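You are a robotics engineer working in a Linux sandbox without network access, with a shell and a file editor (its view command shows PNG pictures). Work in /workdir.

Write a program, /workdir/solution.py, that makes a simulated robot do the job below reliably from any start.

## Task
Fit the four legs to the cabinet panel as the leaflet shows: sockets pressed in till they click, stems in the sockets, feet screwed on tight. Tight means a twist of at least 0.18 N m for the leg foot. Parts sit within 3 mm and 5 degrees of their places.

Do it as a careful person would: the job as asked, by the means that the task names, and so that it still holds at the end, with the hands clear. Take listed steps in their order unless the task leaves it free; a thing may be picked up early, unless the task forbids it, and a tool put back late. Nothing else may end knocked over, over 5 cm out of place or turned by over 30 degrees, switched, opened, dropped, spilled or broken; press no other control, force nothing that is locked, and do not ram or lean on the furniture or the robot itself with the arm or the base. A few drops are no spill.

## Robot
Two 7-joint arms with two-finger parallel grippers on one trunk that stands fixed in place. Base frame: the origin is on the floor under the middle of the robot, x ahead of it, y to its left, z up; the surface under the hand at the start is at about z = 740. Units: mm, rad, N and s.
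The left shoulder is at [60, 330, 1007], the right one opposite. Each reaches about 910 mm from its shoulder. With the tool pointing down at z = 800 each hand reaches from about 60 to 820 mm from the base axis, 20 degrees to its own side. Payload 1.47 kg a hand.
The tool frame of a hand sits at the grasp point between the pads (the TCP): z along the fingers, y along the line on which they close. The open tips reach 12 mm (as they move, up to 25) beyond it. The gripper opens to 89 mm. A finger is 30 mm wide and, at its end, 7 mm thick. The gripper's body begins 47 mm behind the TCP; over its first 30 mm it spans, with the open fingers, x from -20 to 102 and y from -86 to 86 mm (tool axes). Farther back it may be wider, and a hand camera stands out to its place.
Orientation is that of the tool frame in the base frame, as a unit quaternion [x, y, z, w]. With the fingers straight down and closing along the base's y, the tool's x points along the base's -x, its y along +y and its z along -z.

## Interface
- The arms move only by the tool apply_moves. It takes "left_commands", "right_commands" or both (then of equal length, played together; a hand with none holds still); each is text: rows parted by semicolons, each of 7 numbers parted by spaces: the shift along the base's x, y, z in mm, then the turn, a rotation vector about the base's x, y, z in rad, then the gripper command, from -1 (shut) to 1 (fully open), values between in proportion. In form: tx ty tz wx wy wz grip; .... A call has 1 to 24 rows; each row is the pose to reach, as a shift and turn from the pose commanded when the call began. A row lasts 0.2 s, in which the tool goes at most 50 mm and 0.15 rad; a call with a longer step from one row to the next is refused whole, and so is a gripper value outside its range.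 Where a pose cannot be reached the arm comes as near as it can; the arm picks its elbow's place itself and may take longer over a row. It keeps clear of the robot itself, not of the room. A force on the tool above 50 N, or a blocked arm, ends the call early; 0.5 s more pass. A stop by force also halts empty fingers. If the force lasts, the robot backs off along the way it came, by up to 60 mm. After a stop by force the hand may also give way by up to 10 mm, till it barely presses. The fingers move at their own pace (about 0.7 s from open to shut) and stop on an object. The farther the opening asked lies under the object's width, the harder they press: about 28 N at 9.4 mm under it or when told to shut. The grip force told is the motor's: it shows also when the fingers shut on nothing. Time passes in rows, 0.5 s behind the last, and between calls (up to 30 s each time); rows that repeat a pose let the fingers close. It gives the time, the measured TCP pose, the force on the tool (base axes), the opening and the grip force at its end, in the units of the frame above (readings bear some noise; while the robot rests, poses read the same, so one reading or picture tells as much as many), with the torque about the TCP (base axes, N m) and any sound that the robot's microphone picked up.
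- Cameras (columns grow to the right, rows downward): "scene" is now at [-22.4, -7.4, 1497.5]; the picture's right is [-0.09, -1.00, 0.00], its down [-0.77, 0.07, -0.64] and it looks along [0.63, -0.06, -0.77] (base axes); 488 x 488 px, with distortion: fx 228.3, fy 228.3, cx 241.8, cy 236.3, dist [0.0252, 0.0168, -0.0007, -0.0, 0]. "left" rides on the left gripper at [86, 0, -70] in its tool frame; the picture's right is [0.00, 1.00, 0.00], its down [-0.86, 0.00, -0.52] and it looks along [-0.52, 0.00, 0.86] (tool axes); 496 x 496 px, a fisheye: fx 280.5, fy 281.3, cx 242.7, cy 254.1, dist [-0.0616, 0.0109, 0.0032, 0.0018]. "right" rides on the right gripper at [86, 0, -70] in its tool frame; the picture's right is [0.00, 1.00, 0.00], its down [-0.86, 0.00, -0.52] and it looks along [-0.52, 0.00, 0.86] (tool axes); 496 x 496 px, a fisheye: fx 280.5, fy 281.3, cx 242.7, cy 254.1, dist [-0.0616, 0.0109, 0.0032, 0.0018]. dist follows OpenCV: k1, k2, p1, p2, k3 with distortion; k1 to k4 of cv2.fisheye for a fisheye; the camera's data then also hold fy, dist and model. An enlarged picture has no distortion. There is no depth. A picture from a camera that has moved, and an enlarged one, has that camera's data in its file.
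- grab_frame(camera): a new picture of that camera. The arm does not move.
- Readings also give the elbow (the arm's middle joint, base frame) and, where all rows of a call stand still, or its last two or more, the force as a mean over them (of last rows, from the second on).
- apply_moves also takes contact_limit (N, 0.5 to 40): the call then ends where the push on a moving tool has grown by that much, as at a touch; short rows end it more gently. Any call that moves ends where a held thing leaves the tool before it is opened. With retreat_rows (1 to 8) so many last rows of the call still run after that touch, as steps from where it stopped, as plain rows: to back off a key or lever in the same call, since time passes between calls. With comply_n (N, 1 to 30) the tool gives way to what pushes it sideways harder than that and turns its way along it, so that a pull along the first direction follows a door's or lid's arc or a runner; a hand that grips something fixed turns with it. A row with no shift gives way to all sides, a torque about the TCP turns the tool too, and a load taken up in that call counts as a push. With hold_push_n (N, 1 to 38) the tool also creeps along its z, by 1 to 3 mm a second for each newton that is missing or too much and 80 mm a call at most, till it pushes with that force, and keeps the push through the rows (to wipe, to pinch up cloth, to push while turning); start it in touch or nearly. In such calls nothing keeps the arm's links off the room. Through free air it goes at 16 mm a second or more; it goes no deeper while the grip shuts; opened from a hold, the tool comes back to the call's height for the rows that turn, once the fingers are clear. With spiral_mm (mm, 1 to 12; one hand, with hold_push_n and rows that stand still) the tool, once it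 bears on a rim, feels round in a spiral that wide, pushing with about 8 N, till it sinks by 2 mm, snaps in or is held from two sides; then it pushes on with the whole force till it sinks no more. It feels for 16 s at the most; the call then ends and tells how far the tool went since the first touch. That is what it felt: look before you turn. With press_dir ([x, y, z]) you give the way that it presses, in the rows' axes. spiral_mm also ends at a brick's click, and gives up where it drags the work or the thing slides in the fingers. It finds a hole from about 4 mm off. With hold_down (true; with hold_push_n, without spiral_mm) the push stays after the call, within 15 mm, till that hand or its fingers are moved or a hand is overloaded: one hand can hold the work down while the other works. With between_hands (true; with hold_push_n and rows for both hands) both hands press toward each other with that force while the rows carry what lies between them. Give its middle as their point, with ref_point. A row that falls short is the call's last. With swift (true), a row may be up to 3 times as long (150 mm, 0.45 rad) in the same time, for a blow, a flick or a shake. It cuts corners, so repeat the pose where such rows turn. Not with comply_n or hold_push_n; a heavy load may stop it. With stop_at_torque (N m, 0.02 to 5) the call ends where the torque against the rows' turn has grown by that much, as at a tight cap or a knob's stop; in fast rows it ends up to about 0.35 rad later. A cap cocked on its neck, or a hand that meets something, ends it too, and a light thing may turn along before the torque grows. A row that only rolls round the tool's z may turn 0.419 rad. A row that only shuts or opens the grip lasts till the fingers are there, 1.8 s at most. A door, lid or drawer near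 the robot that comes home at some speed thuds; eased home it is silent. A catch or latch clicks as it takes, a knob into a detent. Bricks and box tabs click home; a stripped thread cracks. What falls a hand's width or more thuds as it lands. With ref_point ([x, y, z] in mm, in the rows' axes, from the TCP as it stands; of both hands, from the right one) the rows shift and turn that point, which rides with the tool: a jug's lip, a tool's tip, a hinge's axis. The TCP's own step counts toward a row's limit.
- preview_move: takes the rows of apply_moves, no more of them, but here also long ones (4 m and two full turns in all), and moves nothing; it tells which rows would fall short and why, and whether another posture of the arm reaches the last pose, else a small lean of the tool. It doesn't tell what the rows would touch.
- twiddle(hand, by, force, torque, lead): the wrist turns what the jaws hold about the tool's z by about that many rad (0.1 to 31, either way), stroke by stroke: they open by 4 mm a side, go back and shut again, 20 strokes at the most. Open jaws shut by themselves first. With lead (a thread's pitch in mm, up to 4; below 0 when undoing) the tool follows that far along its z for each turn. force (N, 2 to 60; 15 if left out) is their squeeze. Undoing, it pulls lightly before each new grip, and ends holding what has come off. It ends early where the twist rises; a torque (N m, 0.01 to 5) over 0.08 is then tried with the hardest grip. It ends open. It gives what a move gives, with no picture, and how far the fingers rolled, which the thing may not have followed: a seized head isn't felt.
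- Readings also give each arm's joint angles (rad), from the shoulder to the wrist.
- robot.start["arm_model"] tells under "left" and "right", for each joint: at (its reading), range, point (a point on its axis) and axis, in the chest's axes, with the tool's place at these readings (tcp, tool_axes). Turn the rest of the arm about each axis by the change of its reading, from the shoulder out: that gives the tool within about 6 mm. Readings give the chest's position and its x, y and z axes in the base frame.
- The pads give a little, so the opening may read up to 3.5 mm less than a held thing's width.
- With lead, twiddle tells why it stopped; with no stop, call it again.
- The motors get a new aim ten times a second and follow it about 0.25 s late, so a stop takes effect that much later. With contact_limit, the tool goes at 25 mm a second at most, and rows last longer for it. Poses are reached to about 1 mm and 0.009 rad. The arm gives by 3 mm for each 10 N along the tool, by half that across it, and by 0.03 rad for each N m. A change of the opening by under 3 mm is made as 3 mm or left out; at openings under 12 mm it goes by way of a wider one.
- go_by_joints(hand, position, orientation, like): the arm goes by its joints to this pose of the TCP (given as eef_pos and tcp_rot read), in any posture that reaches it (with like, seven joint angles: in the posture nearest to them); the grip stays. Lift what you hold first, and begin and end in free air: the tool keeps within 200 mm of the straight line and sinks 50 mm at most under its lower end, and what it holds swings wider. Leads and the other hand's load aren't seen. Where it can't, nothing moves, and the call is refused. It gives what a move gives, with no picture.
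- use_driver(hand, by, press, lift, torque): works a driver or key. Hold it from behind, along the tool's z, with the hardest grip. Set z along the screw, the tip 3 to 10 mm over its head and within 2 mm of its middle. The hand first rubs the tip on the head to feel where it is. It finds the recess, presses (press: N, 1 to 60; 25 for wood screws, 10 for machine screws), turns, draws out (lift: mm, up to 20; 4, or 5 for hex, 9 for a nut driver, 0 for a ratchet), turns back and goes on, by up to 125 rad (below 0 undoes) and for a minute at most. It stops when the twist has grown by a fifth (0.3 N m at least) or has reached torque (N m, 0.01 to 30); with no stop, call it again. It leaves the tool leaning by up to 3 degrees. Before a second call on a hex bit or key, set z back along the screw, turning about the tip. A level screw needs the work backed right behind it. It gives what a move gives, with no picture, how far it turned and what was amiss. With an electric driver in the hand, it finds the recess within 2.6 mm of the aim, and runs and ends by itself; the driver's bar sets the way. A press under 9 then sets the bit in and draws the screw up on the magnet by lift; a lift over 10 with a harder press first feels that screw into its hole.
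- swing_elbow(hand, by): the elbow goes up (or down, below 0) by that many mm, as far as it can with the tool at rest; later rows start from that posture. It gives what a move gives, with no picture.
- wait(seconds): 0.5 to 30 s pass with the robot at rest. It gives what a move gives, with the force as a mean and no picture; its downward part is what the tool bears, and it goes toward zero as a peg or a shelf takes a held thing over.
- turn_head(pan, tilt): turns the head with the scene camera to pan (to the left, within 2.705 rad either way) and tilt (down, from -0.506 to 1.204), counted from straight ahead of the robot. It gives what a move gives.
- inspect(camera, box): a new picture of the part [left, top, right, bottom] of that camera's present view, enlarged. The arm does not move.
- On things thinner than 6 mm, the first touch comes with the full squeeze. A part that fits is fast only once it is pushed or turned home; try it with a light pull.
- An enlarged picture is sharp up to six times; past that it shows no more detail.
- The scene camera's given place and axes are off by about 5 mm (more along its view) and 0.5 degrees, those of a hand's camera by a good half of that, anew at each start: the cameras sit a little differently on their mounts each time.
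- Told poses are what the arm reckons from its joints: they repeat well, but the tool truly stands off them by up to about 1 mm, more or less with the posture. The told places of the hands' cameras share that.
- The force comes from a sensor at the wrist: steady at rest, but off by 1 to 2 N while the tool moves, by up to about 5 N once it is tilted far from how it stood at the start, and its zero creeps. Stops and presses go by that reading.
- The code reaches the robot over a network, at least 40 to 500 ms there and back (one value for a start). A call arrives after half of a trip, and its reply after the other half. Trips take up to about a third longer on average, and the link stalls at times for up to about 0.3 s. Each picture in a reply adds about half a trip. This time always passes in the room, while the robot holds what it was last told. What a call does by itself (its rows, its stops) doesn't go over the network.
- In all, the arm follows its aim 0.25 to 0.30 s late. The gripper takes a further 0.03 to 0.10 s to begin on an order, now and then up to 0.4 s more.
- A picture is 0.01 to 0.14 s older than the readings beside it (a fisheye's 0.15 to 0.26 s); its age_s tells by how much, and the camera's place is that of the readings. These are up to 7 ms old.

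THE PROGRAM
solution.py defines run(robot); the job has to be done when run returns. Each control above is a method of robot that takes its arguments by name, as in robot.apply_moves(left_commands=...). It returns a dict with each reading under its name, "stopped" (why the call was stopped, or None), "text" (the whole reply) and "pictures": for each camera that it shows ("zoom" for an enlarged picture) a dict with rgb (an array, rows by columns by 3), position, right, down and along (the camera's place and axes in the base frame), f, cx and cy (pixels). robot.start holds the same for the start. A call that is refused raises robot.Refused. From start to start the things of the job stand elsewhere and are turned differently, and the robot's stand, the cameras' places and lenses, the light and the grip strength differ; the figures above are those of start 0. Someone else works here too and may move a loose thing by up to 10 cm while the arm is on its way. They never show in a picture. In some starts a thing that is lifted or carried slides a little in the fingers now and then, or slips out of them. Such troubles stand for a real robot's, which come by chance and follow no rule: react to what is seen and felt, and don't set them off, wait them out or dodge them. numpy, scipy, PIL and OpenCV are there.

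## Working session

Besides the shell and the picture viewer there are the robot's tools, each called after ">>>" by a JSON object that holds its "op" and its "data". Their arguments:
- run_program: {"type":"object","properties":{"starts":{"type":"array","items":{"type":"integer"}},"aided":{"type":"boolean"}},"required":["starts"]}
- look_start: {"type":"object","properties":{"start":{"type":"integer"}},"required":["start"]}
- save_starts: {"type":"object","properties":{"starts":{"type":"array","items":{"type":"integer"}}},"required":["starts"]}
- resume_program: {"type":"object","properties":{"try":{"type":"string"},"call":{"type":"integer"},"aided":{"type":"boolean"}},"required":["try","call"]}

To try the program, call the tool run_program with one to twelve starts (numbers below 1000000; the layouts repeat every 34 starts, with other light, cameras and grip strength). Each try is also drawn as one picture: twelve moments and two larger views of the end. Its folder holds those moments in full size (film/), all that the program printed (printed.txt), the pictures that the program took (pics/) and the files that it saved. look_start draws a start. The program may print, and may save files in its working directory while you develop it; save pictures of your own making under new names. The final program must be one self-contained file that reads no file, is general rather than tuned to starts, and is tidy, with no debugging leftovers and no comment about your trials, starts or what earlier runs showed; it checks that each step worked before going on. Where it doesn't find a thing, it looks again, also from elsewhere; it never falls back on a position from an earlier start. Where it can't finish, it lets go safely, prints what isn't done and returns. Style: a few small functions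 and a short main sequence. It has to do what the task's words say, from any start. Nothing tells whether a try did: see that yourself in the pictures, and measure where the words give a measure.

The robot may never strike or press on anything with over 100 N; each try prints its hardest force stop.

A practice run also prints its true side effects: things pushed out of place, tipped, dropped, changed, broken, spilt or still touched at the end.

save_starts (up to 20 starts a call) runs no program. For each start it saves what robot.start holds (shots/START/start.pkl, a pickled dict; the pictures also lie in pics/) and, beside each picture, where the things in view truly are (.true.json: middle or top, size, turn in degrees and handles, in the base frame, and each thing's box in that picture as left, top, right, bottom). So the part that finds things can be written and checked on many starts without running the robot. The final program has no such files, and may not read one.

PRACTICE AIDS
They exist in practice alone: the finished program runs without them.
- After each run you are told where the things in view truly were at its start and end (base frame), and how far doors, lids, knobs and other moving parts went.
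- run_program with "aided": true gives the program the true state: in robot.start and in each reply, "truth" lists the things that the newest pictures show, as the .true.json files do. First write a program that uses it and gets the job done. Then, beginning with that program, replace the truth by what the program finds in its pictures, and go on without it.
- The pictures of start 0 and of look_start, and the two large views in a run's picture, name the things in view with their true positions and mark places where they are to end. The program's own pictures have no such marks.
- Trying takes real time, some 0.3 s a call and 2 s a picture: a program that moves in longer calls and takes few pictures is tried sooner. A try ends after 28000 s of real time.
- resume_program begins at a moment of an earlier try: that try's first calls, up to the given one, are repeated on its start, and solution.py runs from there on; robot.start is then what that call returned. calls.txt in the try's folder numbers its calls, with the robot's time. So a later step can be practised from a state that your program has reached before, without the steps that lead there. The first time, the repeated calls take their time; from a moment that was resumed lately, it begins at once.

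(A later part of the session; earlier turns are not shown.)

```bash
cd /workdir && cat a_geo.py; sed -n 1,215p b_vis.py
```

```text
"""Fits four legs to the cabinet panel: first the sockets, then the stems, then the screwed feet.

The panel's holes give its pose and calibrate the cameras. Parts are found by laying their outlines on the
edges in pictures; each is measured again before it is gripped, in the fingers, and once it is fitted.
Whenever a step has not worked, the hands are freed and the bench is surveyed anew.
Units are mm, rad, N and N m; a pose is a 4 x 4 matrix, in the base frame unless told otherwise.
"""
from collections import namedtuple
from dataclasses import dataclass, field
from itertools import combinations, permutations, product

import cv2
import numpy as np
from scipy.optimize import least_squares
from scipy.spatial.distance import cdist
from scipy.spatial.transform import Rotation

TABLE = 740.0
PANEL = TABLE + 30.0
UP = np.array([0.0, 0.0, 1.0])


class Trouble(Exception):
    """A step did not work."""


# ---------------------------------------------------------------- geometry

def turn(vector):
    return Rotation.from_rotvec(vector).as_matrix()


def about_z(angle):
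    return turn(UP * angle)


def wrap(angle, period=2 * np.pi):
    return (angle + period / 2) % period - period / 2


def heading(vector):
    return np.arctan2(vector[1], vector[0])


def frame(position=(0, 0, 0), rotation=np.eye(3)):
    pose = np.eye(4)
    pose[:3, :3], pose[:3, 3] = rotation, position
    return pose


def place(pose, points):
    """Takes points out of a pose's own frame."""
    return np.asarray(points, float) @ pose[:3, :3].T + pose[:3, 3]


def local(pose, points):
    """Takes points into a pose's own frame."""
    return (np.asarray(points, float) - pose[:3, 3]) @ pose[:3, :3]


def raised(pose, by):
    return frame(UP * by) @ pose


def tool_axes(yaw, pitch=0.0):
    """Fingers down and closing level; pitch swings the fingertips toward the camera's side."""
    return about_z(yaw) @ turn([0, pitch, 0]) @ np.diag([-1.0, 1.0, -1.0])


def box(low, high):
    """The corners of a box."""
    return np.array(list(product(*zip(low, high))), float)


def bounds(points, margin=0.0):
    return box(points.min(0) - margin, points.max(0) + margin)


def distance_to(corners, points):
    """How far points lie outside a box."""
    over = np.abs(points - corners.mean(0)) - np.ptp(corners, axis=0) / 2
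    return np.linalg.norm(np.maximum(over, 0), axis=-1) + np.minimum(over.max(-1), 0)


def ring(radius, count=40, phase=0.0):
    angles = phase + np.arange(count) * 2 * np.pi / count
    return radius * np.c_[np.cos(angles), np.sin(angles)]


def prism(outline, *levels):
    return np.vstack([np.c_[outline, np.full(len(outline), z)] for z in levels])


def rounded(half_x, half_y, radius):
    """The outline of a rectangle with round corners."""
    corner = ring(radius, 32, np.pi / 32)
    return corner + np.sign(corner) * [half_x - radius, half_y - radius]


def filled(body):
    """Points in and on an upright prism."""
    low, high = body[:, 2].min(), body[:, 2].max()
    outline = body[body[:, 2] == low, :2]
    closed = np.vstack([outline, outline[:1]])
    along = np.r_[0, np.cumsum(np.linalg.norm(np.diff(closed, axis=0), axis=1))]
    rim = np.transpose([np.interp(np.arange(0, along[-1], 5), along, each) for each in closed.T])
    return prism(np.vstack([rim, rim[::2] / 2]), *np.linspace(low, high, int((high - low) / 8) + 2))


# ---------------------------------------------------------------- the things of the job

# In the panel's frame: origin in the middle of its upper face, y along its length.
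CORNERS = np.array([[x, y, 0.0] for x in (75, -75) for y in (140, -140)])
HOLES = np.array([corner + [0, y, 0] for corner in CORNERS for y in (0, -26, 26)])
SLAB = box([-120, -190, -18], [120, 190, 0])
BOARD = box([-140, -215, -30], [140, 215, -18])
CLAMPS = [box([-15, 170, -18], [15, 220, 8]), box([-15, -220, -18], [15, -170, 8])]
FIXTURE_EDGES = np.vstack([np.linspace(a, b, 70) for solid in [SLAB, BOARD, *CLAMPS] for a, b in combinations(solid[1::2], 2)])
BENCH = box([-212, -615, -30], [440, 615, -30])

# In each thing's own frame, origin at its base: convex bodies for its outline, the rims of its ends, points to keep clear of.
SHAPES = {
    "socket": [np.vstack([prism(rounded(36, 23, 12), 11, 14.5), prism(rounded(35.5, 22.5, 11.5), 15)]),
               np.vstack([prism(ring(21), 15, 34.4), prism(ring(20.4), 35)]), prism(ring(9), 0, 11),
               prism(ring(3.5, 12) + [26, 0], 1, 11), prism(ring(3.5, 12) - [26, 0], 1, 11)],
    "stem": [prism(ring(16.15, 6, np.pi / 6), 0, 20.7), prism(ring(17), 20.7, 84.4),
             np.vstack([prism(ring(13.75), 84.4, 98.5), prism(ring(12.3), 100)])],
    "foot": [prism(ring(18.2), 0, 18.7), np.vstack([prism(ring(26.2), 18.7, 27.7), prism(ring(24.2), 30)])],
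    "leaflet": [box([-210, -1, 0], [210, 1, 297])],
}
END_FACES = {"socket": [prism(ring(18.85, 6, np.pi / 6), 35)], "foot": [prism(ring(14.5), 0)],
             "stem": [prism(ring(12.3), 100), prism(ring(16.15, 6, np.pi / 6), 0)]}
CLOUDS = {kind: np.vstack([filled(body) for body in shape]) for kind, shape in SHAPES.items()}
CLOUDS["leaflet"] = prism(np.linspace([-210, 0], [210, 0], 36), *range(0, 298, 11))
HEIGHT = {kind: np.vstack(shape)[:, 2].max() for kind, shape in SHAPES.items()}
SYMMETRY = {"socket": np.pi, "stem": np.pi / 3, "foot": 1e-6}
SEAT = {"socket": -10, "stem": 5, "foot": 90}  # height of a fitted part's base over the panel, in the leaflet's order
DEPTH = {"socket": 10, "stem": 20, "foot": 15}  # how far a part goes in


class Part:
    """A thing of one of the SHAPES at a pose."""

    def __init__(self, kind, pose):
        self.kind, self.pose = kind, pose

    @classmethod
    def about(cls, kind, middle, axes):
        return cls(kind, frame(middle - axes[:, 2] * HEIGHT[kind] / 2, axes))

    @property
    def bodies(self):
        return [place(self.pose, body) for body in SHAPES[self.kind]]

    @property
    def points(self):
        return place(self.pose, CLOUDS[self.kind])

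    @property
    def middle(self):
        return place(self.pose, UP * HEIGHT[self.kind] / 2)

    @property
    def upright(self):
        return self.pose[2, 2] > 0.995

    def straightened(self):
        return Part.about(self.kind, self.middle, about_z(heading(self.pose[:3, 0])))


# ---------------------------------------------------------------- cameras

class View:
    """A pinhole picture with the pose of its camera."""

    def __init__(self, image, pose, focus, centre):
        self.image, self.pose, self.focus, self.centre = image, pose, focus, np.array(centre)

    def pixels(self, points):
        points = local(self.pose, points)
        return self.centre + self.focus * points[..., :2] / np.maximum(points[..., 2:], 1.0)

    def on_level(self, pixels, z):
        """The points at height z that show at these pixels."""
        flat = (np.asarray(pixels, float) - self.centre) / self.focus
        ray = flat @ self.pose[:3, :2].T + self.pose[:3, 2]
        return self.pose[:3, 3] + ray * (z - self.pose[2, 3]) / np.minimum(ray[..., 2:], -1e-3)

    def inset(self, pixels):
        """How far pixels lie inside the picture's border."""
        return np.minimum(pixels, np.array(self.image.shape[1::-1]) - 1 - pixels).min(-1)

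    def sample(self, pixels):
        pixels = pixels.astype(np.float32)
        return cv2.remap(self.image, pixels[..., 0], pixels[..., 1], cv2.INTER_LINEAR)

    def grid(self):
        return np.dstack(np.indices(self.image.shape[:2])[::-1])

    def from_above(self, middle, half, step):
        """The same picture as if the camera looked straight down at a rectangle round middle."""
        eye = self.pose[:3, 3]
        size = (2 * np.array(half) / step).astype(int)
        centre = (size - 1) / 2 + (middle[:2] - eye[:2]) / step
        axes = np.array([[0.0, -1, 0], [-1, 0, 0], [0, 0, -1]])
        flat = View(np.zeros(size), frame(eye, axes), (eye[2] - middle[2]) / step, centre[::-1])
        flat.image = self.sample(self.pixels(flat.on_level(flat.grid(), middle[2])))
        return flat


def camera_pose(picture):
    axes = np.array([picture["right"], picture["down"], picture["along"]]).T
    return frame(picture["position"], Rotation.from_matrix(axes).as_matrix())


class Camera:
    """One of the robot's cameras, with how it truly sits off its told pose."""

    def __init__(self, robot, name):
        self.robot, self.name, self.lens = robot, name, robot.start["pictures"][name]
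        self.mount_error = np.eye(4)

    def raw_pixels(self, pose, points):
        """Where points show in the camera's own, distorted picture."""
        points, k = local(pose, points), self.lens["dist"]
        across = np.hypot(points[:, 0], points[:, 1]) + 1e-9
        angle = np.arctan2(across, points[:, 2])
        if self.lens["model"] == "fisheye":
            radius = angle * np.polyval([k[3], k[2], k[1], k[0], 1], angle ** 2)
        else:
            radius = np.tan(np.minimum(angle, 1.0))
            radius = radius * np.polyval([k[1], k[0], 1], radius ** 2)
        return [self.lens["cx"], self.lens["cy"]] + self.lens["f"] * points[:, :2] * (radius / across)[:, None]

    def picture(self, pose, points):
        """An enlarged picture that holds the points."""
        size = len(self.lens["rgb"])
        pixels = np.clip(self.raw_pixels(pose @ self.mount_error, points), 0, size - 1)
        middle, half = (pixels.max(0) + pixels.min(0)) / 2, max(np.ptp(pixels, axis=0).max() / 2, size / 12)
        corners = [int(edge) for edge in np.clip(np.r_[middle - half, middle + half], 0, size - 1)]
        shot = self.robot.inspect(camera=self.name, box=corners)["pictures"]["zoom"]
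        return View(shot["rgb"].astype(np.float32), camera_pose(shot) @ self.mount_error, shot["f"], [shot["cx"], shot["cy"]])


# ---------------------------------------------------------------- the panel's holes

def holes_in(view, middle, half, step):
    """Centres and radii (x, y, r) of the round dark spots on the panel's level."""
    flat = view.from_above(middle, half, step)
    grey = cv2.GaussianBlur(flat.image.mean(2), (0, 0), 0.7)
    white = cv2.morphologyEx(grey, cv2.MORPH_CLOSE, np.ones((2 * int(14 / step) + 1,) * 2, np.uint8))
    dark = (grey < 0.74 * white) & (white > 0.75 * np.percentile(white, 95))
    found = []
    for contour in cv2.findContours(dark.astype(np.uint8), cv2.RETR_LIST, cv2.CHAIN_APPROX_NONE)[0]:
        if len(contour) * step > 15:
            points = flat.on_level(contour[:, 0], PANEL)[:, :2]
            x, y, _ = np.linalg.lstsq(np.c_[2 * points, np.ones(len(points))], (points ** 2).sum(1), rcond=None)[0]
            radii = np.hypot(*(points - [x, y]).T)
            if radii.std() < 0.1 + 0.45 * step + 0.02 * radii.mean() and 3 < radii.mean() < 12:
                found.append([x, y, radii.mean()])
    return np.array(found).reshape(-1, 3)


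def panel_from(spots):
    """The panel's pose, if enough of the spots lie as its holes do."""
    best, most = None, 6
    for (a, b), (c, d) in product(permutations(spots[spots[:, 2] > 7, :2], 2), combinations(CORNERS, 2)):
        axes = about_z(heading(b - a) - heading(d - c))
        pose = frame([*(a + b) / 2, PANEL] - axes @ (c + d) / 2, axes)
        count = (cdist(place(pose, HOLES)[:, :2], spots[:, :2]).min(1) < 9).sum()
        if count > most and axes[0, 0] > 0:
            best, most = pose, count
    return best


def match_holes(spots, panel):
    """The spots that are holes of the panel, on its level, and those holes' numbers."""
    holes = place(panel, HOLES)[:, :2]
    shifts = [spot - hole for spot in spots[spots[:, 2] > 7, :2] for hole in holes[::3] if np.hypot(*(spot - hole)) < 40]
    if not shifts:
        return np.zeros((0, 3)), np.zeros(0, int)
    apart = cdist(spots[:, :2] - np.median(shifts, axis=0), holes)
    near = apart.min(1) < 7
    return np.c_[spots[near, :2], np.full(near.sum(), PANEL)], apart.argmin(1)[near]


def calibrate(camera, views, panel, leeway, step):
    """Finds how a camera sits off its told pose from the panel's holes; returns the panel's pose, refined within leeway."""
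    sightings = [(view, *match_holes(holes_in(view, panel[:3, 3], (150, 220), step), panel)) for view in views]
    if sum(len(numbers) for _, _, numbers in sightings) < 3 + 3 * len(views):
        raise Trouble(f"the {camera.name} camera sees too few of the panel's holes")

    def poses(values):
        return frame(values[:3], turn(values[3:6])), panel @ frame([*values[6:8], 0], about_z(values[8]))

    def misses(values):
        error, moved = poses(values)
        apart = [View(None, view.pose @ error, view.focus, view.centre).on_level(view.pixels(spots), PANEL)
                 - place(moved, HOLES[numbers]) for view, spots, numbers in sightings]
        return np.r_[np.vstack(apart).ravel() / step, values / [8, 8, 8, 0.012, 0.012, 0.012, leeway, leeway, leeway / 300]]

    fit = least_squares(misses, np.zeros(9), loss="soft_l1", x_scale="jac")
    log("calibrate", camera.name, [len(n) for _, _, n in sightings], fit.x[:3], np.degrees(fit.x[3:6]), poses(fit.x)[1][:3, 3], "rms %.2f" % (step * fit.fun[:-9].std()))  # DEV
    error, moved = poses(fit.x)
    camera.mount_error = camera.mount_error @ error
    return moved


# ---------------------------------------------------------------- fitting an outline

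@dataclass(order=True)
class Find:
    """A part as pictures show it: how much speaks for it, and the share of its outline on edges."""
    score: float
    share: float
    part: Part = field(compare=False)


def hull_of(view, points):
    """The points that outline a convex body in a picture, and their pixels."""
    pixels = view.pixels(points)
    order = cv2.convexHull(pixels.astype(np.float32), clockwise=False, returnPoints=False)[:, 0]
    return points[order], pixels[order]


def outward(corners):
    """The normals and lengths of a polygon's sides."""
    along = np.roll(corners, -1, 0) - corners
    length = np.linalg.norm(along, axis=1) + 1e-9
    return np.c_[along[:, 1], -along[:, 0]] / length[:, None], length


def within(corners, pixels, margin):
    normals = outward(corners)[0]
    return (pixels @ normals.T - (corners * normals).sum(1)).max(1) < margin


def silhouette(view, bodies, covers, spacing=4.0):
    """Points along the visible outline of convex bodies, and their outward normals in the picture."""
    hulls = [hull_of(view, body) for body in [*bodies, *covers]]
    found = []
    for points, corners in hulls[:len(bodies)]:
        normals, length = outward(corners)
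        ends = np.cumsum(length)
        at = np.arange(spacing / 2, ends[-1], spacing)
        edge = np.searchsorted(ends, at)
        back = ((ends[edge] - at) / length[edge])[:, None]
        samples = points[edge] * back + np.roll(points, -1, 0)[edge] * (1 - back)
        pixels = view.pixels(samples)
        hidden = [within(other, pixels, 1.5) for _, other in hulls if other is not corners]
        found.append(np.c_[samples, normals[edge]][~np.any([view.inset(pixels) < 4, *hidden], axis=0)])
    return np.hsplit(np.vstack(found), [3])


def edges_near(view, pixels, normals, reach):
    """How far along each normal the likeliest edge lies (pixels), and its contrast."""
    steps = np.arange(-np.ceil(reach) - 2, np.ceil(reach) + 2.1, 0.5)
    sideways = normals[:, None, ::-1] * [1, -1]
    line = pixels[:, None] + normals[:, None] * steps[:, None]
    colour = sum(view.sample(line + sideways * k) for k in (-1.5, 0, 1.5)) / 3 + 20
    slope, between = colour[:, 4:] - colour[:, :-4], colour[:, 2:-2]
    tint = slope - slope.mean(2, keepdims=True) * between / between.mean(2, keepdims=True)
    contrast = np.hypot(slope.mean(2), 2.5 * np.linalg.norm(tint, axis=2)) / np.median(between.mean(2), axis=1, keepdims=True)
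    steps = steps[2:-2]
    peak = (contrast[:, 1:-1] >= contrast[:, :-2]) & (contrast[:, 1:-1] > contrast[:, 2:])
    best = (contrast[:, 1:-1] * peak * np.exp(-(steps[1:-1] / reach) ** 2)).argmax(1) + 1
    before, top, after = (contrast[np.arange(len(best)), best + k] for k in (-1, 0, 1))
    return steps[best] + np.clip(0.25 * (before - after) / np.minimum(before + after - 2 * top, -1e-6), -0.25, 0.25), top


def outline_misses(view, covers, part, axes, window):
    """For each point of an outline: its way to an edge, that edge's contrast, and how the six moves of the part shift it."""
    points, normals = silhouette(view, part.bodies, covers)
    if len(points) < 12:
        return np.zeros((12, 8))
    pixels = view.pixels(points)
    moves = [*axes.T, *(np.cross(axis, points - part.middle) for axis in axes.T)]
    slopes = [((view.pixels(points + 0.01 * move) - pixels) * normals).sum(1) * 100 for move in moves]
    return np.transpose([*edges_near(view, pixels, normals, window), *slopes])


def fit_outline(sights, part, freedom, reach=5.0, axes=np.eye(3)):
    """Moves a part onto the edges in sights: pictures, each with the bodies that cover some of it.
```

```bash
cd /workdir && sed -n 215,430p b_vis.py; cat ev.sh lg.sh; cat tmp/ed.py
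```

```text
    """Moves a part onto the edges in sights: pictures, each with the bodies that cover some of it.

    Freedom is its leeway along the axes and about them. Returns the moved part and the share of its outline on edges.
    """
    freedom, total = np.array(freedom) + 1e-6, np.zeros(6)
    scale = np.mean([view.focus / max(local(view.pose, part.middle)[2], 50) for view, _ in sights])
    for window in np.geomspace(reach * scale, 2.5, 9):
        rows = np.vstack([outline_misses(view, covers, part, axes, window) for view, covers in sights])
        miss, contrast, slopes, step = rows[:, 0], rows[:, 1], rows[:, 2:], np.zeros(6)
        for spread in (window / 2, window / 4, window / 4, window / 4):
            weight = np.minimum(contrast / 0.2, 1) / (1 + ((miss - slopes @ step) / spread) ** 2) ** 2 / spread ** 2 / 4
            weighted = slopes.T * weight
            step = np.linalg.solve(weighted @ slopes + np.diag(freedom ** -2), weighted @ miss - total / freedom ** 2)
        total += step
        part = Part(part.kind, frame(part.middle + axes @ step[:3], turn(axes @ step[3:])) @ frame(-part.middle) @ part.pose)
    return part, np.mean((np.abs(miss - slopes @ step) < 0.7 + 0.2 * scale) & (contrast > 0.06))


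def ends_show(sights, part):
    """How well the pictures bear out the rims of a part's ends that face the camera, from -0.3 to 0.7."""
    found = []
    for (view, covers), face in product(sights, END_FACES[part.kind]):
        rim = place(part.pose, face)
        facing, sight = rim.mean(0) - part.middle, view.pose[:3, 3] - rim.mean(0)
        points, normals = silhouette(view, [rim], covers)
        if facing @ sight > 0.25 * np.linalg.norm(facing) * np.linalg.norm(sight) and len(points):
            miss, contrast = edges_near(view, view.pixels(points), normals, 3)
            found += list((np.abs(miss) < 1.5) & (contrast > 0.06))
    return np.mean(found) - 0.3 if found else 0


def best_fit(sights, guesses, freedom, reach, axes=np.eye(3)):
    """The best of the fits that begin at the guesses and, for a stem, at each turn of its hexagon."""
    def rated(part, share):
        length = sum(len(silhouette(view, part.bodies, covers)[0]) for view, covers in sights)
        return Find(length ** 0.5 * share ** 2 * (1 + ends_show(sights, part)), share, part)

    best = max(rated(*fit_outline(sights, guess, freedom, reach, axes)) for guess in guesses)
    if best.part.kind != "stem":
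        return best
    turned = [Part("stem", best.part.pose @ frame(rotation=about_z(angle))) for angle in (0.26, 0.52, 0.79)]
    return max([best] + [rated(*fit_outline(sights, other, freedom, 2, axes)) for other in turned], key=lambda find: find.share)


# ---------------------------------------------------------------- finding the loose parts

STEP = 1.25  # mm a pixel in a plan of the bench
WOOD = 100  # the grey that a plan gives the bench's wood
RESTS = {  # how far a part at rest may be tipped, and over which of its sides, in degrees
    "socket": [(0, 0), (180, 0), (38, 0), (96, 0), (127, 90)],
    "stem": [(0, 0), (90, 0), (180, 0)],
    "foot": [(0, 0), (180, 0), (67, 0), (90, 0)],
}
LEVEL = [10, 10, 0, 0, 0, 0.2]  # the leeway of a part that stands on something level
ANYHOW = [10, 10, 10, 0.2, 0.2, 0.2]


def ways_to_rest(kind):
    """Groups of like orientations in which a part can rest: tipped over one of its sides, then turned about the vertical."""
    for tip, side in RESTS[kind]:
        tipped = turn([np.radians(tip), 0, 0]) @ about_z(np.radians(side))
        yaws = range(0, 180, 15) if tip % 180 or kind == "socket" else [0]
        for first in (0, 180) if tip % 180 else (0,):
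            yield [about_z(np.radians(first + yaw)) @ tipped for yaw in yaws]


def beyond_panel(panel, point):
    """How far outside the panel's edge a point lies."""
    return (np.abs(local(panel, point)[:2]) - SLAB[-1, :2]).max()


def level_at(panel, point):
    return PANEL if beyond_panel(panel, point) < 0 else TABLE


def covers_of(view, point, panel, others):
    """The bodies that may hide some of a part at a point, or merge with it."""
    behind = beyond_panel(panel, point) > 0 and (point - view.pose[:3, 3])[:2] @ (point - panel[:3, 3])[:2] > 0
    near = [body for other in others if np.linalg.norm(other.middle - point) < 260 for body in other.bodies[:3]]
    return near + [place(panel, SLAB)] if behind else near


def paint(view, bodies, grow=0):
    """Which pixels of a picture the bodies take."""
    mask = np.zeros(view.image.shape[:2], np.uint8)
    for body in bodies:
        cv2.fillConvexPoly(mask, np.round(hull_of(view, body)[1] * 16).astype(np.int32), 1, shift=4)
    return cv2.dilate(mask, np.ones((2 * grow + 1,) * 2, np.uint8)) > 0


def mosaic(views, panel):
    """Pictures from one place joined into a plan of the bench, with its wood turned grey."""
    bench = place(panel, BENCH)
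    total, weights = 0.0, 1e-6
    for view in views:
        plan = view.from_above(bench.mean(0), np.ptp(bench, axis=0)[:2] / 2 + 15, STEP)
        weight = np.maximum(view.inset(view.pixels(plan.on_level(plan.grid(), TABLE))), 0)[..., None]
        colours = plan.image[(weight[..., 0] > 0) & paint(plan, [bench])] + 4
        tint = colours[:, 2] / colours[:, 0]
        wood = np.median(colours[tint < 1.15 * np.percentile(tint, 20)], axis=0)
        total, weights = total + weight * (plan.image + 4) * WOOD / wood, weights + weight
    plan.image = np.where(weights > 1e-3, total / weights, WOOD).astype(np.float32)
    return plan


def not_wood(plan):
    """Where a plan is off the wood's colour, and its brightness."""
    colour = cv2.GaussianBlur(plan.image, (0, 0), 0.8)
    light = colour.mean(2)
    return (colour[..., 2] > 1.14 * colour[..., 0]) | (light < 42), light


def plastic_in(plan, panel, leaflet, known=()):
    """How much each pixel speaks for a further part; before the panel and the leaflet, a part is the darker."""
    foreign, light = not_wood(plan)
    pale = [paint(plan, [place(panel, SLAB)], 2), paint(plan, leaflet.bodies, 2)]
    white = cv2.morphologyEx(light, cv2.MORPH_CLOSE, np.ones((75, 75), np.uint8))
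    plastic = foreign & (light < np.select(pale, [0.68 * white, 0.85 * white], 135))
    solid = cv2.morphologyEx(plastic.astype(np.uint8), cv2.MORPH_OPEN, np.ones((5, 5), np.uint8))
    unexplained = paint(plan, [place(panel, BENCH)]) & ~paint(plan, [body for part in known for body in part.bodies], 2)
    return np.float32(np.where(solid, 1, np.select(pale, [-1, -0.3], -2)) * unexplained)


def resting(kind, axes, pixel, view, panel):
    """A part with these axes at rest on the bench or the panel, with its middle at a pixel."""
    middle = axes[:, 2] * HEIGHT[kind] / 2
    rise = middle[2] - (np.vstack(SHAPES[kind]) @ axes[2]).min()
    level = level_at(panel, view.on_level(pixel, PANEL + rise))
    return Part(kind, frame(view.on_level(pixel, level + rise) - middle, axes))


def best_match(plan, panel, evidence, spot, kind, orientations):
    """The resting part that covers a spot and most of the evidence round it, and that evidence."""
    half, matches = int(max(HEIGHT[kind], 60) / STEP), []
    window = View(np.zeros((2 * half + 1,) * 2), plan.pose, plan.focus, plan.centre - spot + half)
    around = cv2.getRectSubPix(np.float32(evidence), (4 * half + 1,) * 2, tuple(map(float, spot)))
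    for axes in orientations:
        stencil = paint(window, resting(kind, axes, spot, plan, panel).bodies).astype(np.float32)
        _, gain, _, at = cv2.minMaxLoc(cv2.matchTemplate(around, stencil, cv2.TM_CCORR) * stencil[::-1, ::-1])
        matches.append((resting(kind, axes, spot + at - half, plan, panel), gain))
    return max(matches, key=lambda match: match[1])


def find_leaflet(plan, panel):
    """The pale sheet that leans back behind the panel."""
    foreign, light = not_wood(plan)
    evidence = np.where(foreign, light > 75, -1) * (paint(plan, [place(panel, BENCH)]) & ~paint(plan, [place(panel, SLAB)]))
    leaning = [about_z(np.radians(yaw)) @ turn([np.radians(25), 0, 0]) for yaw in range(60, 121, 4)]
    leaflet = best_match(plan, panel, evidence, plan.pixels(place(panel, [300, 0, 100])), "leaflet", leaning)[0]
    return fit_outline([(plan, [])], leaflet, LEVEL, 10)[0]


def guesses_at(plan, panel, evidence, spot, kinds):
    """The resting parts that could be the plastic at a spot."""
    matches = [best_match(plan, panel, evidence, spot, kind, group) for kind in kinds for group in ways_to_rest(kind)]
    return [guess for guess, gain in matches if gain > max([250] + [0.6 * other for _, other in matches])]


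def missing_kinds(known):
    return [kind for kind in SEAT if sum(part.kind == kind for part in known) < len(CORNERS)]


def find_parts(plan, panel, leaflet, known, least_share):
    """Explains the plastic in a plan, from the camera outward, by parts of the missing kinds; the most distinct come first."""
    evidence, grid, found = plastic_in(plan, panel, leaflet, known), plan.grid(), []
    untried = (cv2.blur(1.0 * (evidence > 0), (13, 13)) > 0.9) & ~paint(plan, leaflet.bodies)
    while untried.any():
        spot = grid[untried][np.linalg.norm(grid[untried] - plan.centre, axis=1).argmin()]
        untried[untried] = np.linalg.norm(grid[untried] - spot, axis=1) > 15 / STEP
        others = known + [each.part for each in found]
        fits = [fit_outline([(plan, covers_of(plan, guess.middle, panel, others))], guess, LEVEL)
                for guess in guesses_at(plan, panel, evidence, spot, missing_kinds(known))]
        best = max((Find(evidence[paint(plan, part.bodies)].sum() * share ** 2 * (1.25 if part.upright else 1), share, part)
                    for part, share in fits if share > least_share), default=None)
        if best and best.score > 700 * least_share ** 2:
            found.append(best)
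            evidence[paint(plan, best.part.bodies)] = 0
            untried &= ~paint(plan, best.part.bodies, 4)
    return sorted(found, reverse=True)


def likely_poses(plans, kind, middle):
    """Poses near a point in which a part covers most of the evidence in plans from several sides, the best three of each tilt."""
    plans = [plan.from_above(middle, (151, 151), 2.0) for plan in plans]
    spots = np.mgrid[-60:61:3, -60:61:3, TABLE + 12:TABLE + 150:4].reshape(3, -1).T + middle * [1, 1, 0]
    pixels = [tuple(plan.pixels(spots).round().astype(int).clip(0, 150).T[::-1]) for plan in plans]
    likely = []
    for tilt in (0, 20, 40, 65, 90, 115, 140, 160, 180):
        matches = []
        for yaw, spin in product(range(0, 360, 15), (0, 45, 90, 135) if kind == "socket" and tilt % 180 else (0,)):
            axes = Rotation.from_euler("ZXZ", [yaw, tilt, spin], degrees=True).as_matrix()
            stencils = [paint(plan, Part.about(kind, middle, axes).bodies)[35:-35, 35:-35].astype(np.float32) for plan in plans]
            gains = sum(cv2.filter2D(plan.image, -1, stencil)[at] for plan, stencil, at in zip(plans, stencils, pixels))
            matches.append((gains.max(), Part.about(kind, spots[gains.argmax()], axes)))
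        likely += sorted(matches, key=lambda match: -match[0])[:3]
    return [part for _, part in sorted(likely, key=lambda match: -match[0])]


def pose_from(sights, plans, kind, middle, guesses):
    """The pose of a part near a point that best explains the edges and the evidence of several views."""
    def rated(part, share):
        gain = sum(plan.image[paint(plan, part.bodies)].sum() for plan in plans)
        return Find(max(gain, 1) * share ** 2 * (1 + ends_show(sights, part)), share, part)

    def refined(part, flip):
        middles = part.middle + np.outer(np.linspace(-0.16, 0.16, 5) * HEIGHT[kind], part.pose[:3, 2])
        end = best_fit(sights, [Part.about(kind, each, part.pose[:3, :3] * flip) for each in middles], ANYHOW, 4)
        return rated(end.part, end.share)

    guesses = guesses + likely_poses(plans, kind, likely_poses(plans, kind, middle)[0].middle)
    rough = sorted((rated(*fit_outline(sights, guess, ANYHOW, 6)) for guess in guesses), reverse=True)
    return max(refined(find.part, flip) for find in rough[:3] for flip in (1, [1, -1, -1]))
#!/bin/sh
# ev.sh RUN starts...: only the odd events
r=$1; shift
for s in "$@"; do d=runs/${r}_start$s; echo "== $d $(grep -c 'TEST DROP' $d/log.txt) drops; $(tail -n 1 $d/log.txt)"
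grep 'TROUBLE\|EXAMINE\|SEARCH\|  ! \|REFUSED\|NUDGE' $d/log.txt | grep -v 'TROUBLE test\|heard: thud' | awk '/EXAMINE/{ if ($0 ~ /share (0\.[89]|1\.)/) next } /slid\?/{ if ($0 ~ /moved \[ *-?[0-2]\.[0-9]* +-?[0-2]\.[0-9]* +-?[0-2]\.[0-9]* *\]/) next } {print}' | cut -c1-${W:-175} | head -${N:-12}; done
#!/bin/sh
# lg.sh RUN [level]: compact logs. level 0: events; 1: also fits
for d in runs/$1*; do echo "== $d $(tail -n 3 $d/printed.txt | cut -c1-200)"
if [ "${2:-0}" = 0 ]; then grep -v '^\[[^]]*\]    \?[^ !]' $d/log.txt | grep -v 'calibrate\|MOVE.*fit$' | cut -c1-${3:-230}; else grep -v '^\[[^]]*\]   \. ' $d/log.txt | cut -c1-${3:-200}; fi; done
def sub(f, old, new, count=1):
    s=open(f).read()
    assert s.count(old)>=1, (f, old[:60])
    open(f,'w').write(s.replace(old,new,count))
def between(f, start, end, new):
    s=open(f).read()
    i=s.index(start); j=s.index(end,i) if end else len(s)
    open(f,'w').write(s[:i]+new+s[j:])
```

```bash
cd /workdir && n=$(grep -n 'did not go in' runs/025_start42/log.txt | head -1 | cut -d: -f1); sed -n "$((n-16)),$((n+14))p" runs/025_start42/log.txt | cut -c1-330; echo; grep -h 'started' runs/02[345]_*/log.txt | awk '{print $NF}' | sort -n | uniq -c | awk '{printf "%s×%s ", $2, $1}' | fold -w 200 | tail -12
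```

```text
[804 1882s]    loose 90 foot [613.6  21.  785. ] moved [-1.3  9.8  0. ] tilt 0.0 share 0.23 score 0.6 err [ 4.6 -5.   0. ] true tilt 0
[804 1882s] TROUBLE the foot is not as it was
[809 1888s] SURVEY 91 loose 1 all 11 | unknown: [('foo', [555.0, -360.0, 755.0], 0), ('foo', [609.0, 26.0, 785.0], 0)]
[825 1919s] EXAMINE 92 foot [609.1  25.3 785.2] moved [0.  0.1 0.2] tilt 0.8 share 0.93 score 5751 err [ 0.1 -0.7  0.2] true tilt 0
[825 1919s] MOVE left foot [609.1  25.3 785.2] fit
[830 1936s]    loose 93 foot [608.7  25.  785.2] moved [-0.3 -0.3 -0. ] tilt 0.0 share 0.98 score 11.5 err [-0.3 -1.   0.2] true tilt 0
[830 1936s]    grip lean 0 slope 0 pitch -0 roll -0.2 gap 52/74 slack 96 tips at [-0. -0.  6.]
[832 1942s]   . play 7 {'contact_limit': 8} l [609.1, 24.0, 798.2] ypr [162.2  -0.3   0.2] roll -0.20 F [0.8, 0.7, -0.4] M [-0.11, 0.11, 0.02] gap 73.9 0.1 
[834 1946s]   . gripped l [609.1, 25.4, 798.8] ypr [162.8   0.2   0.1] roll -0.21 F [0.7, 0.5, 0.0] M [-0.08, 0.11, 0.03] gap 51.3 27.8 
[837 1953s]    held 94 foot [689.  190.6 939.8] moved [ 0.3 -0.1  0.1] tilt 0.5 share 0.98 score 10.4 err [ 0.  -0.4  0.8] true tilt 0
[837 1953s]    seat 95 stem [689.2 189.7 825. ] moved [-0.6 -0.3 -0. ] tilt 0.0 share 0.98 score 0.0 err [-0.8 -0.3 -0. ] true tilt 0
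[839 1957s]   . play 3 {'contact_limit': 8} l [689.9, 190.2, 906.9] ypr [167.7  -0.2  -0.1] roll 0.01 F [1.1, 0.2, -0.3] M [-0.04, 0.15, 0.03] gap 50.8 28.2 
[840 1958s]   . lined up l [689.6, 190.1, 906.7] ypr [167.1   0.2  -0.3] roll 0.02 F [1.0, 0.3, -0.3] M [-0.05, 0.13, 0.03] gap 50.8 27.5 
[841 1961s]   . play 13 {'hold_push_n': 5, 'comply_n': 1.5} l [689.9, 190.2, 904.0] ypr [167.3   0.1  -0. ] roll 0.02 F [0.7, 0.4, 4.4] M [-0.05, 0.08, 0.03] gap 50.8 27.6 
[841 1961s]    started 15.57
[842 1978s]   . play 5 {'hold_push_n': 7, 'spiral_mm': 3} l [691.1, 189.1, 904.0] ypr [167.    0.1  -0.2] roll 0.02 F [0.4, 1.9, 5.4] M [0.11, 0.13, 0.04] gap 50.8 27.4 ['the left tool went since the first touch: [1.2, -0.9, -0.1]']
[842 1978s] TROUBLE the foot did not go in
[845 1984s]    held 96 foot [611.  108.8 834.8] moved [-0.5 -0.2 -0.1] tilt 0.5 share 0.48 score 2.7 err [-4.  -4.2 12.8] true tilt 84
[845 1984s]   ! slid? 97 foot [588.5 108.9 839.8] moved [-22.9  -0.1   4.9] tilt 5.4 share 0.71 score 6.6 err [-26.5  -4.1  17.8] true tilt 84
[848 1991s]    held 98 foot [615.9  90.1 840.4] moved [ 0.1 -0.3 -0.1] tilt 1.8 share 0.42 score 2.3 err [-28.1   4.1  15.4] true tilt 87
[848 1991s]   ! slid? 99 foot [637.5  83.7 807.4] moved [ 21.7  -6.7 -33.1] tilt 7.6 share 0.68 score 5.8 err [ -6.5  -2.3 -17.6] true tilt 87
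[851 1998s]    held 100 foot [614.   90.4 840.1] moved [-0.6  0.2 -0.4] tilt 1.8 share 0.57 score 4.7 err [ -9.   -1.6 -16.9] true tilt 82
[851 1998s]   ! slid? 101 foot [598.1  96.9 826.8] moved [-16.5   6.7 -13.6] tilt 10.4 share 0.74 score 7.3 err [-24.9   4.9 -30.2] true tilt 82
[852 2008s]   . play 24 {'contact_limit': 2.5} l [619.8, 88.6, 835.7] ypr [164.7  -2.7  -0.2] roll -0.14 F [0.9, 0.2, -0.9] M [-0.04, 0.15, 0.03] gap 50.5 26.4 
[853 2011s]   . play 17 {'contact_limit': 2.5} l [619.5, 89.0, 822.1] ypr [165.   -2.6  -0.5] roll -0.15 F [1.4, 0.2, 0.6] M [-0.06, 0.12, 0.03] gap 50.5 26.4 ['stopped in row 9 (left hand): the force on the tool changed by as much as was asked']
[853 2011s]    lowered to -22.75
[860 2019s] SURVEY 102 loose 1 all 11 | unknown: [('ste', [680.0, 114.0, 790.0], 85), ('foo', [555.0, -360.0, 755.0], 0), ('foo', [623.0, 91.0, 795.0], 85)]
[876 2051s] EXAMINE 103 foot [622.6  91.1 794.9] moved [ 2.1  0.3 -1.3] tilt 85.4 share 0.90 score 3980 err [-0.4  0.1 -0.1] true tilt 85
[876 2051s] MOVE left foot [622.6  91.1 794.9] relay
[881 2071s]    loose 104 foot [622.1  91.3 794.9] moved [-0.5  0.2  0. ] tilt 85.4 share 0.98 score 10.7 err [-0.9  0.3 -0.1] true tilt 85
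[881 2071s]    grip lean 28 slope 0 pitch 58 roll 2.2 gap 52/74 slack 194 tips at [ -0.3 -10.2  17.6]

-0.43×1 -0.06×1 -0.04×1 -0.01×1 0.06×1 0.08×1 0.09×1 0.1×1 0.11×1 0.13×1 0.14×1 0.16×1 0.18×2 0.19×1 0.21×1 0.22×3 0.23×2 0.25×2 0.32×1 0.33×1 0.34×2 0.35×2 0.36×1 0.37×3 0.38×1 0.39×1 0.4×2 0.41×3 0.
42×1 0.43×1 0.44×1 0.46×3 0.47×3 0.5×4 0.52×2 0.53×2 0.54×1 0.55×3 0.56×1 0.57×3 0.59×1 0.61×1 0.62×1 0.65×2 0.66×3 0.67×2 0.68×1 0.7×1 0.71×1 0.72×1 0.74×3 0.75×1 0.79×1 0.8×2 0.82×1 0.84×1 0.86×1 0.
9×1 0.91×1 0.92×1 1.01×1 1.04×1 1.05×1 1.11×1 1.12×1 1.21×1 1.25×1 1.32×1 2.4×1 2.49×1 4.62×1 4.68×1 4.76×1 4.77×1 4.82×1 4.9×1 4.91×1 4.92×1 4.97×1 5.0×5 5.01×2 5.02×1 5.07×1 5.1×1 5.12×1 5.13×1 5.15
×1 5.16×3 5.21×1 5.23×1 5.24×1 5.25×1 5.29×1 5.34×2 5.36×2 5.37×1 5.39×1 5.4×2 5.41×2 5.45×1 5.46×1 5.47×2 5.48×1 5.5×1 5.52×3 5.55×1 5.57×1 5.58×1 5.6×1 5.62×1 5.64×2 5.67×2 5.68×1 5.7×3 5.71×1 5.74×
2 5.77×1 5.79×1 5.8×3 5.81×1 5.93×1 5.96×1 6.02×1 6.16×1 6.2×1 6.22×1 6.25×1 6.29×1 6.32×1 6.34×1 6.38×1 6.48×1 6.49×2 6.51×1 6.55×1 6.62×1 6.65×1 6.67×1 6.7×1 6.72×1 6.74×1 6.79×1 6.8×1 6.9×2 6.93×1 
6.95×1 6.98×1 7.01×1 7.05×1 7.08×1 7.1×1 7.11×1 7.19×1 7.2×1 7.21×1 7.24×1 7.27×1 7.54×1 12.2×1 12.21×1 12.22×2 12.25×1 12.31×2 12.35×1 12.36×1 12.4×1 12.41×1 12.45×2 12.47×1 12.48×1 12.49×1 12.5×1 12
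.51×1 12.52×1 12.53×2 12.59×3 12.6×2 12.61×1 12.62×1 12.63×5 12.66×1 12.67×1 12.68×5 12.69×1 12.71×3 12.72×1 12.73×2 12.74×1 12.75×2 12.77×1 12.78×2 12.82×1 12.83×1 12.84×1 12.85×4 12.86×1 12.87×1 12.
88×1 12.89×2 12.91×1 12.92×1 12.93×1 12.96×1 12.97×1 12.98×1 13.0×1 13.03×1 13.05×1 13.07×2 13.1×1 13.13×1 13.15×2 13.18×2 13.19×1 13.24×1 13.26×1 13.28×2 13.34×2 13.9×1 15.57×1 17.67×1 22.4×1 
```

```bash
cd /workdir && grep -h 'TROUBLE' runs/02[0-5]_*/log.txt | sed 's/^\[[^]]*\] //' | cut -c1-150 | sed 's/row [0-9]*/row N/' | sort | uniq -c | sort -rn; echo; grep -H 'slid?' runs/02[34]_*/log.txt | cut -c1-190; grep -H -B3 -A4 'started \(17.67\|22.4\)' runs/02[345]_*/log.txt | cut -c1-260
```

```text
    147 TROUBLE test drop
     38 TROUBLE no foot can be gripped
     27 TROUBLE no socket can be gripped
     24 TROUBLE no stem can be gripped
     19 TROUBLE what seemed a stem is none
     19 TROUBLE no further stem was found
     18 TROUBLE the grip missed the socket
     11 TROUBLE the stem has slid in the fingers
      9 TROUBLE what seemed a foot is none
      9 TROUBLE no further socket was found
      8 TROUBLE no further foot was found
      7 TROUBLE the grip missed the foot
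      6 TROUBLE what seemed a socket is none
      6 TROUBLE the right hand was stopped: stopped in row N (right hand): the held thing left the tool; the commanded pose is now the measured one
      3 TROUBLE the place for the socket was not seen
      3 TROUBLE the left hand was stopped: stopped in row N (left hand): the held thing left the tool; the commanded pose is now the measured one
      3 TROUBLE the left hand was stopped: stopped in row N (left hand): the force on the tool passed its limit at 55 N (the readings are from after the stop)
      3 TROUBLE the left hand fell short of its aim
      2 TROUBLE the left hand was stopped: stopped in row N (left hand): the force on the tool changed by as much as was asked; the commanded pose now lies on
      1 TROUBLE the stem is not as it was
      1 TROUBLE the socket is not as it was
      1 TROUBLE the right hand was stopped: stopped in row N (right hand): the force on the tool changed by as much as was asked; the commanded pose now lies 
      1 TROUBLE the right hand was stopped: stopped in row N (right hand): the arm was blocked; the commanded pose is now the measured one
      1 TROUBLE the right hand fell short of its aim
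      1 TROUBLE the foot is not as it was
      1 TROUBLE the foot has slid in the fingers
      1 TROUBLE the foot has rolled away
      1 TROUBLE the foot did not go in
      1 TROUBLE the foot did not go home
      1 TROUBLE a move of the left hand was refused: row N steps farther than a row can; nothing moved

runs/023_start34/log.txt:[226 462s]   ! slid? 25 stem [ 691.2 -192.5  896. ] moved [ 0.5 -2.   1.3] tilt 1.1 share 0.91 score 13.8 err [ 1.2 -1.5  1. ] true tilt 1
runs/023_start35/log.txt:[160 315s]   ! slid? 19 stem [689.9  90.1 895.6] moved [-0.2 -0.5  0.7] tilt 0.4 share 1.00 score 8.8 err [-0.1  0.1  0.6] true tilt 0
runs/023_start35/log.txt:[236 460s]   ! slid? 34 stem [ 610.9 -115.7  868.2] moved [-4.3 -6.  -6.7] tilt 8.7 share 0.92 score 4.4 err [-5.1 -6.7 -1.8] true tilt 0
runs/023_start37/log.txt:[254 507s]   ! slid? 35 stem [539.6 190.3 894.3] moved [0.  0.2 0.1] tilt 0.4 share 0.87 score 10.0 err [-0.4 -0.7  0.3] true tilt 1
runs/023_start38/log.txt:[158 335s]   ! slid? 19 stem [689.1 190.8 894.5] moved [-0.7  0.8 -0.2] tilt 1.2 share 0.97 score 14.5 err [-0.9  0.8  0.5] true tilt 0
runs/023_start38/log.txt:[219 460s]   ! slid? 32 stem [607.6 -13.3 841.1] moved [ -7.1  -3.8 -34. ] tilt 0.5 share 0.98 score 10.5 err [-0.4  0.7  0.1] true tilt 0
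runs/023_start41/log.txt:[281 576s]   ! slid? 38 stem [539.2  90.1 895.3] moved [-0.5 -0.2  0.7] tilt 0.5 share 0.87 score 6.6 err [-1.8  0.1  0.3] true tilt 1
runs/023_start42/log.txt:[235 524s]   ! slid? 33 stem [615.9 -11.1 854.5] moved [  1.4  -0.9 -20.5] tilt 2.4 share 0.97 score 7.8 err [-1.1 -1.1  0.5] true tilt 3
runs/023_start42/log.txt:[459 1082s]   ! slid? 57 foot [538.4 189.5 930.7] moved [-0.8 -0.2 -9.6] tilt 0.7 share 0.98 score 10.4 err [ 0.4 -0.5  0.7] true tilt 0
runs/023_start43/log.txt:[281 541s]   ! slid? 38 stem [540.7 239.5 881.7] moved [  0.   -0.4 -13.2] tilt 9.0 share 0.74 score 5.6 err [  0.7  -0.5 -13.3] true tilt 1
runs/023_start44/log.txt:[164 362s]   ! slid? 21 stem [541.6 111.1 894.8] moved [-0.9  0.2  0.1] tilt 1.0 share 0.85 score 7.4 err [-1.4  0.1 -0.2] true tilt 0
runs/023_start44/log.txt:[240 543s]   ! slid? 34 stem [691.6 111.7 894.9] moved [-0.1 -0.4  0.5] tilt 0.7 share 0.92 score 11.0 err [-0.4  0.7  0.9] true tilt 0
runs/023_start45/log.txt:[179 375s]   ! slid? 25 stem [538.8 139.8 894.3] moved [-1.5 -0.  -0.1] tilt 1.9 share 0.96 score 9.4 err [-0.2 -1.2 -0.7] true tilt 1
runs/024_start46/log.txt:[280 501s]   ! slid? 36 stem [689.6  88.8 896.1] moved [-0.6 -1.   0.7] tilt 0.9 share 0.86 score 7.7 err [ 0.6 -0.2  0.1] true tilt 1
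runs/024_start47/log.txt:[58 105s]   ! slid? 4 socket [690.1 141.1 829. ] moved [-0.6  0.  -8.2] tilt 1.1 share 1.00 score 15.1 err [0.1 0.1 0. ] true tilt 0
runs/024_start48/log.txt:[234 479s]   ! slid? 27 stem [539.9 -88.8 883.8] moved [  0.7   0.5 -11. ] tilt 7.2 share 0.71 score 6.1 err [ -0.1   0.2 -11.2] true tilt 0
runs/024_start49/log.txt:[177 402s]   ! slid? 21 stem [540.5  10.4 895.3] moved [0.9 0.6 0.4] tilt 0.5 share 0.84 score 9.3 err [0.5 0.4 0.3] true tilt 1
runs/024_start49/log.txt-[216 496s]   . play 3 {'contact_limit': 8} l [540.9, 290.3, 869.0] ypr [169.6   0.4   0.1] roll 0.14 F [0.1, 1.1, -0.1] M [-0.16, 0.02, 0.03] gap 33.5 28.3 
runs/024_start49/log.txt-[217 498s]   . lined up l [540.8, 290.2, 868.4] ypr [169.6  -0.1   0.4] roll 0.14 F [-0.2, 0.8, 0.2] M [-0.13, -0.04, 0.01] gap 33.5 27.7 
runs/024_start49/log.txt-[218 501s]   . play 13 {'hold_push_n': 8, 'comply_n': 1.5} l [540.3, 290.1, 863.0] ypr [169.8  -0.2  -0.1] roll 0.13 F [0.0, 1.7, 6.1] M [-0.1, -0.08, 0.05] gap 33.5 27.9 
runs/024_start49/log.txt:[218 501s]    started 17.67
runs/024_start49/log.txt-[219 505s]   . play 12 {'hold_push_n': 20, 'comply_n': 1.5} l [541.3, 290.3, 862.5] ypr [170.5  -0.9   0.2] roll 0.13 F [0.9, 0.5, 18.2] M [-0.09, 0.04, 0.13] gap 33.5 27.5 
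runs/024_start49/log.txt-[220 508s]   . play 12 {'hold_push_n': 34, 'comply_n': 1.5} l [539.8, 290.4, 844.4] ypr [170.7   0.3  -0. ] roll 0.13 F [-2.3, 1.2, 34.0] M [-0.14, 0.14, 0.03] gap 33.5 27.5 
runs/024_start49/log.txt-[221 511s]   . play 8 {'hold_push_n': 1, 'comply_n': 1.5} l [538.9, 290.4, 844.5] ypr [170.8   0.6  -0.2] roll 0.12 F [2.5, 0.5, 1.7] M [-0.13, 0.02, 0.06] gap 33.5 28.1 
runs/024_start49/log.txt-[221 511s]    proud -0.84
--
runs/025_start81/log.txt-[386 726s]   . play 3 {'contact_limit': 8} l [690.3, 139.1, 868.5] ypr [179.7  -0.3  -0.2] roll -0.26 F [0.1, 0.7, 0.3] M [-0.04, -0.02, 0.0] gap 33.2 27.9 
runs/025_start81/log.txt-[387 727s]   . lined up l [689.7, 140.5, 867.6] ypr [179.7   0.1   0.3] roll -0.25 F [-1.1, 0.0, -0.2] M [0.03, -0.01, -0.01] gap 33.2 27.8 
runs/025_start81/log.txt-[388 730s]   . play 13 {'hold_push_n': 8, 'comply_n': 1.5} l [689.3, 140.7, 867.4] ypr [179.7   0.3   0.5] roll -0.25 F [-1.5, 1.1, 7.6] M [0.01, -0.02, -0.06] gap 33.2 28.2 
runs/025_start81/log.txt:[388 730s]    started 22.4
runs/025_start81/log.txt-[389 737s]   . play 5 {'hold_push_n': 10, 'spiral_mm': 3} l [689.0, 141.5, 850.6] ypr [178.1   0.7   1.2] roll -0.22 F [0.4, 0.0, 0.5] M [-0.01, -0.02, -0.01] gap 33.2 27.9 ['the left tool went since the first touch: [-0.3, 0.8, -16.8]
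runs/025_start81/log.txt-[390 740s]   . play 12 {'hold_push_n': 20, 'comply_n': 1.5} l [689.2, 140.3, 850.5] ypr [178.1   1.    0.1] roll -0.23 F [-1.3, -0.5, 19.4] M [0.1, -0.01, -0.07] gap 33.2 27.8 
runs/025_start81/log.txt-[391 743s]   . play 12 {'hold_push_n': 34, 'comply_n': 1.5} l [689.1, 140.3, 850.2] ypr [178.1   1.4  -0. ] roll -0.23 F [-1.7, -0.2, 33.4] M [-0.05, -0.04, -0.02] gap 33.2 28.0 
runs/025_start81/log.txt-[392 746s]   . play 8 {'hold_push_n': 1, 'comply_n': 1.5} l [688.6, 140.3, 850.1] ypr [177.9   1.    0.2] roll -0.23 F [3.0, -0.5, 1.5] M [0.0, -0.13, -0.03] gap 33.2 27.4 
```

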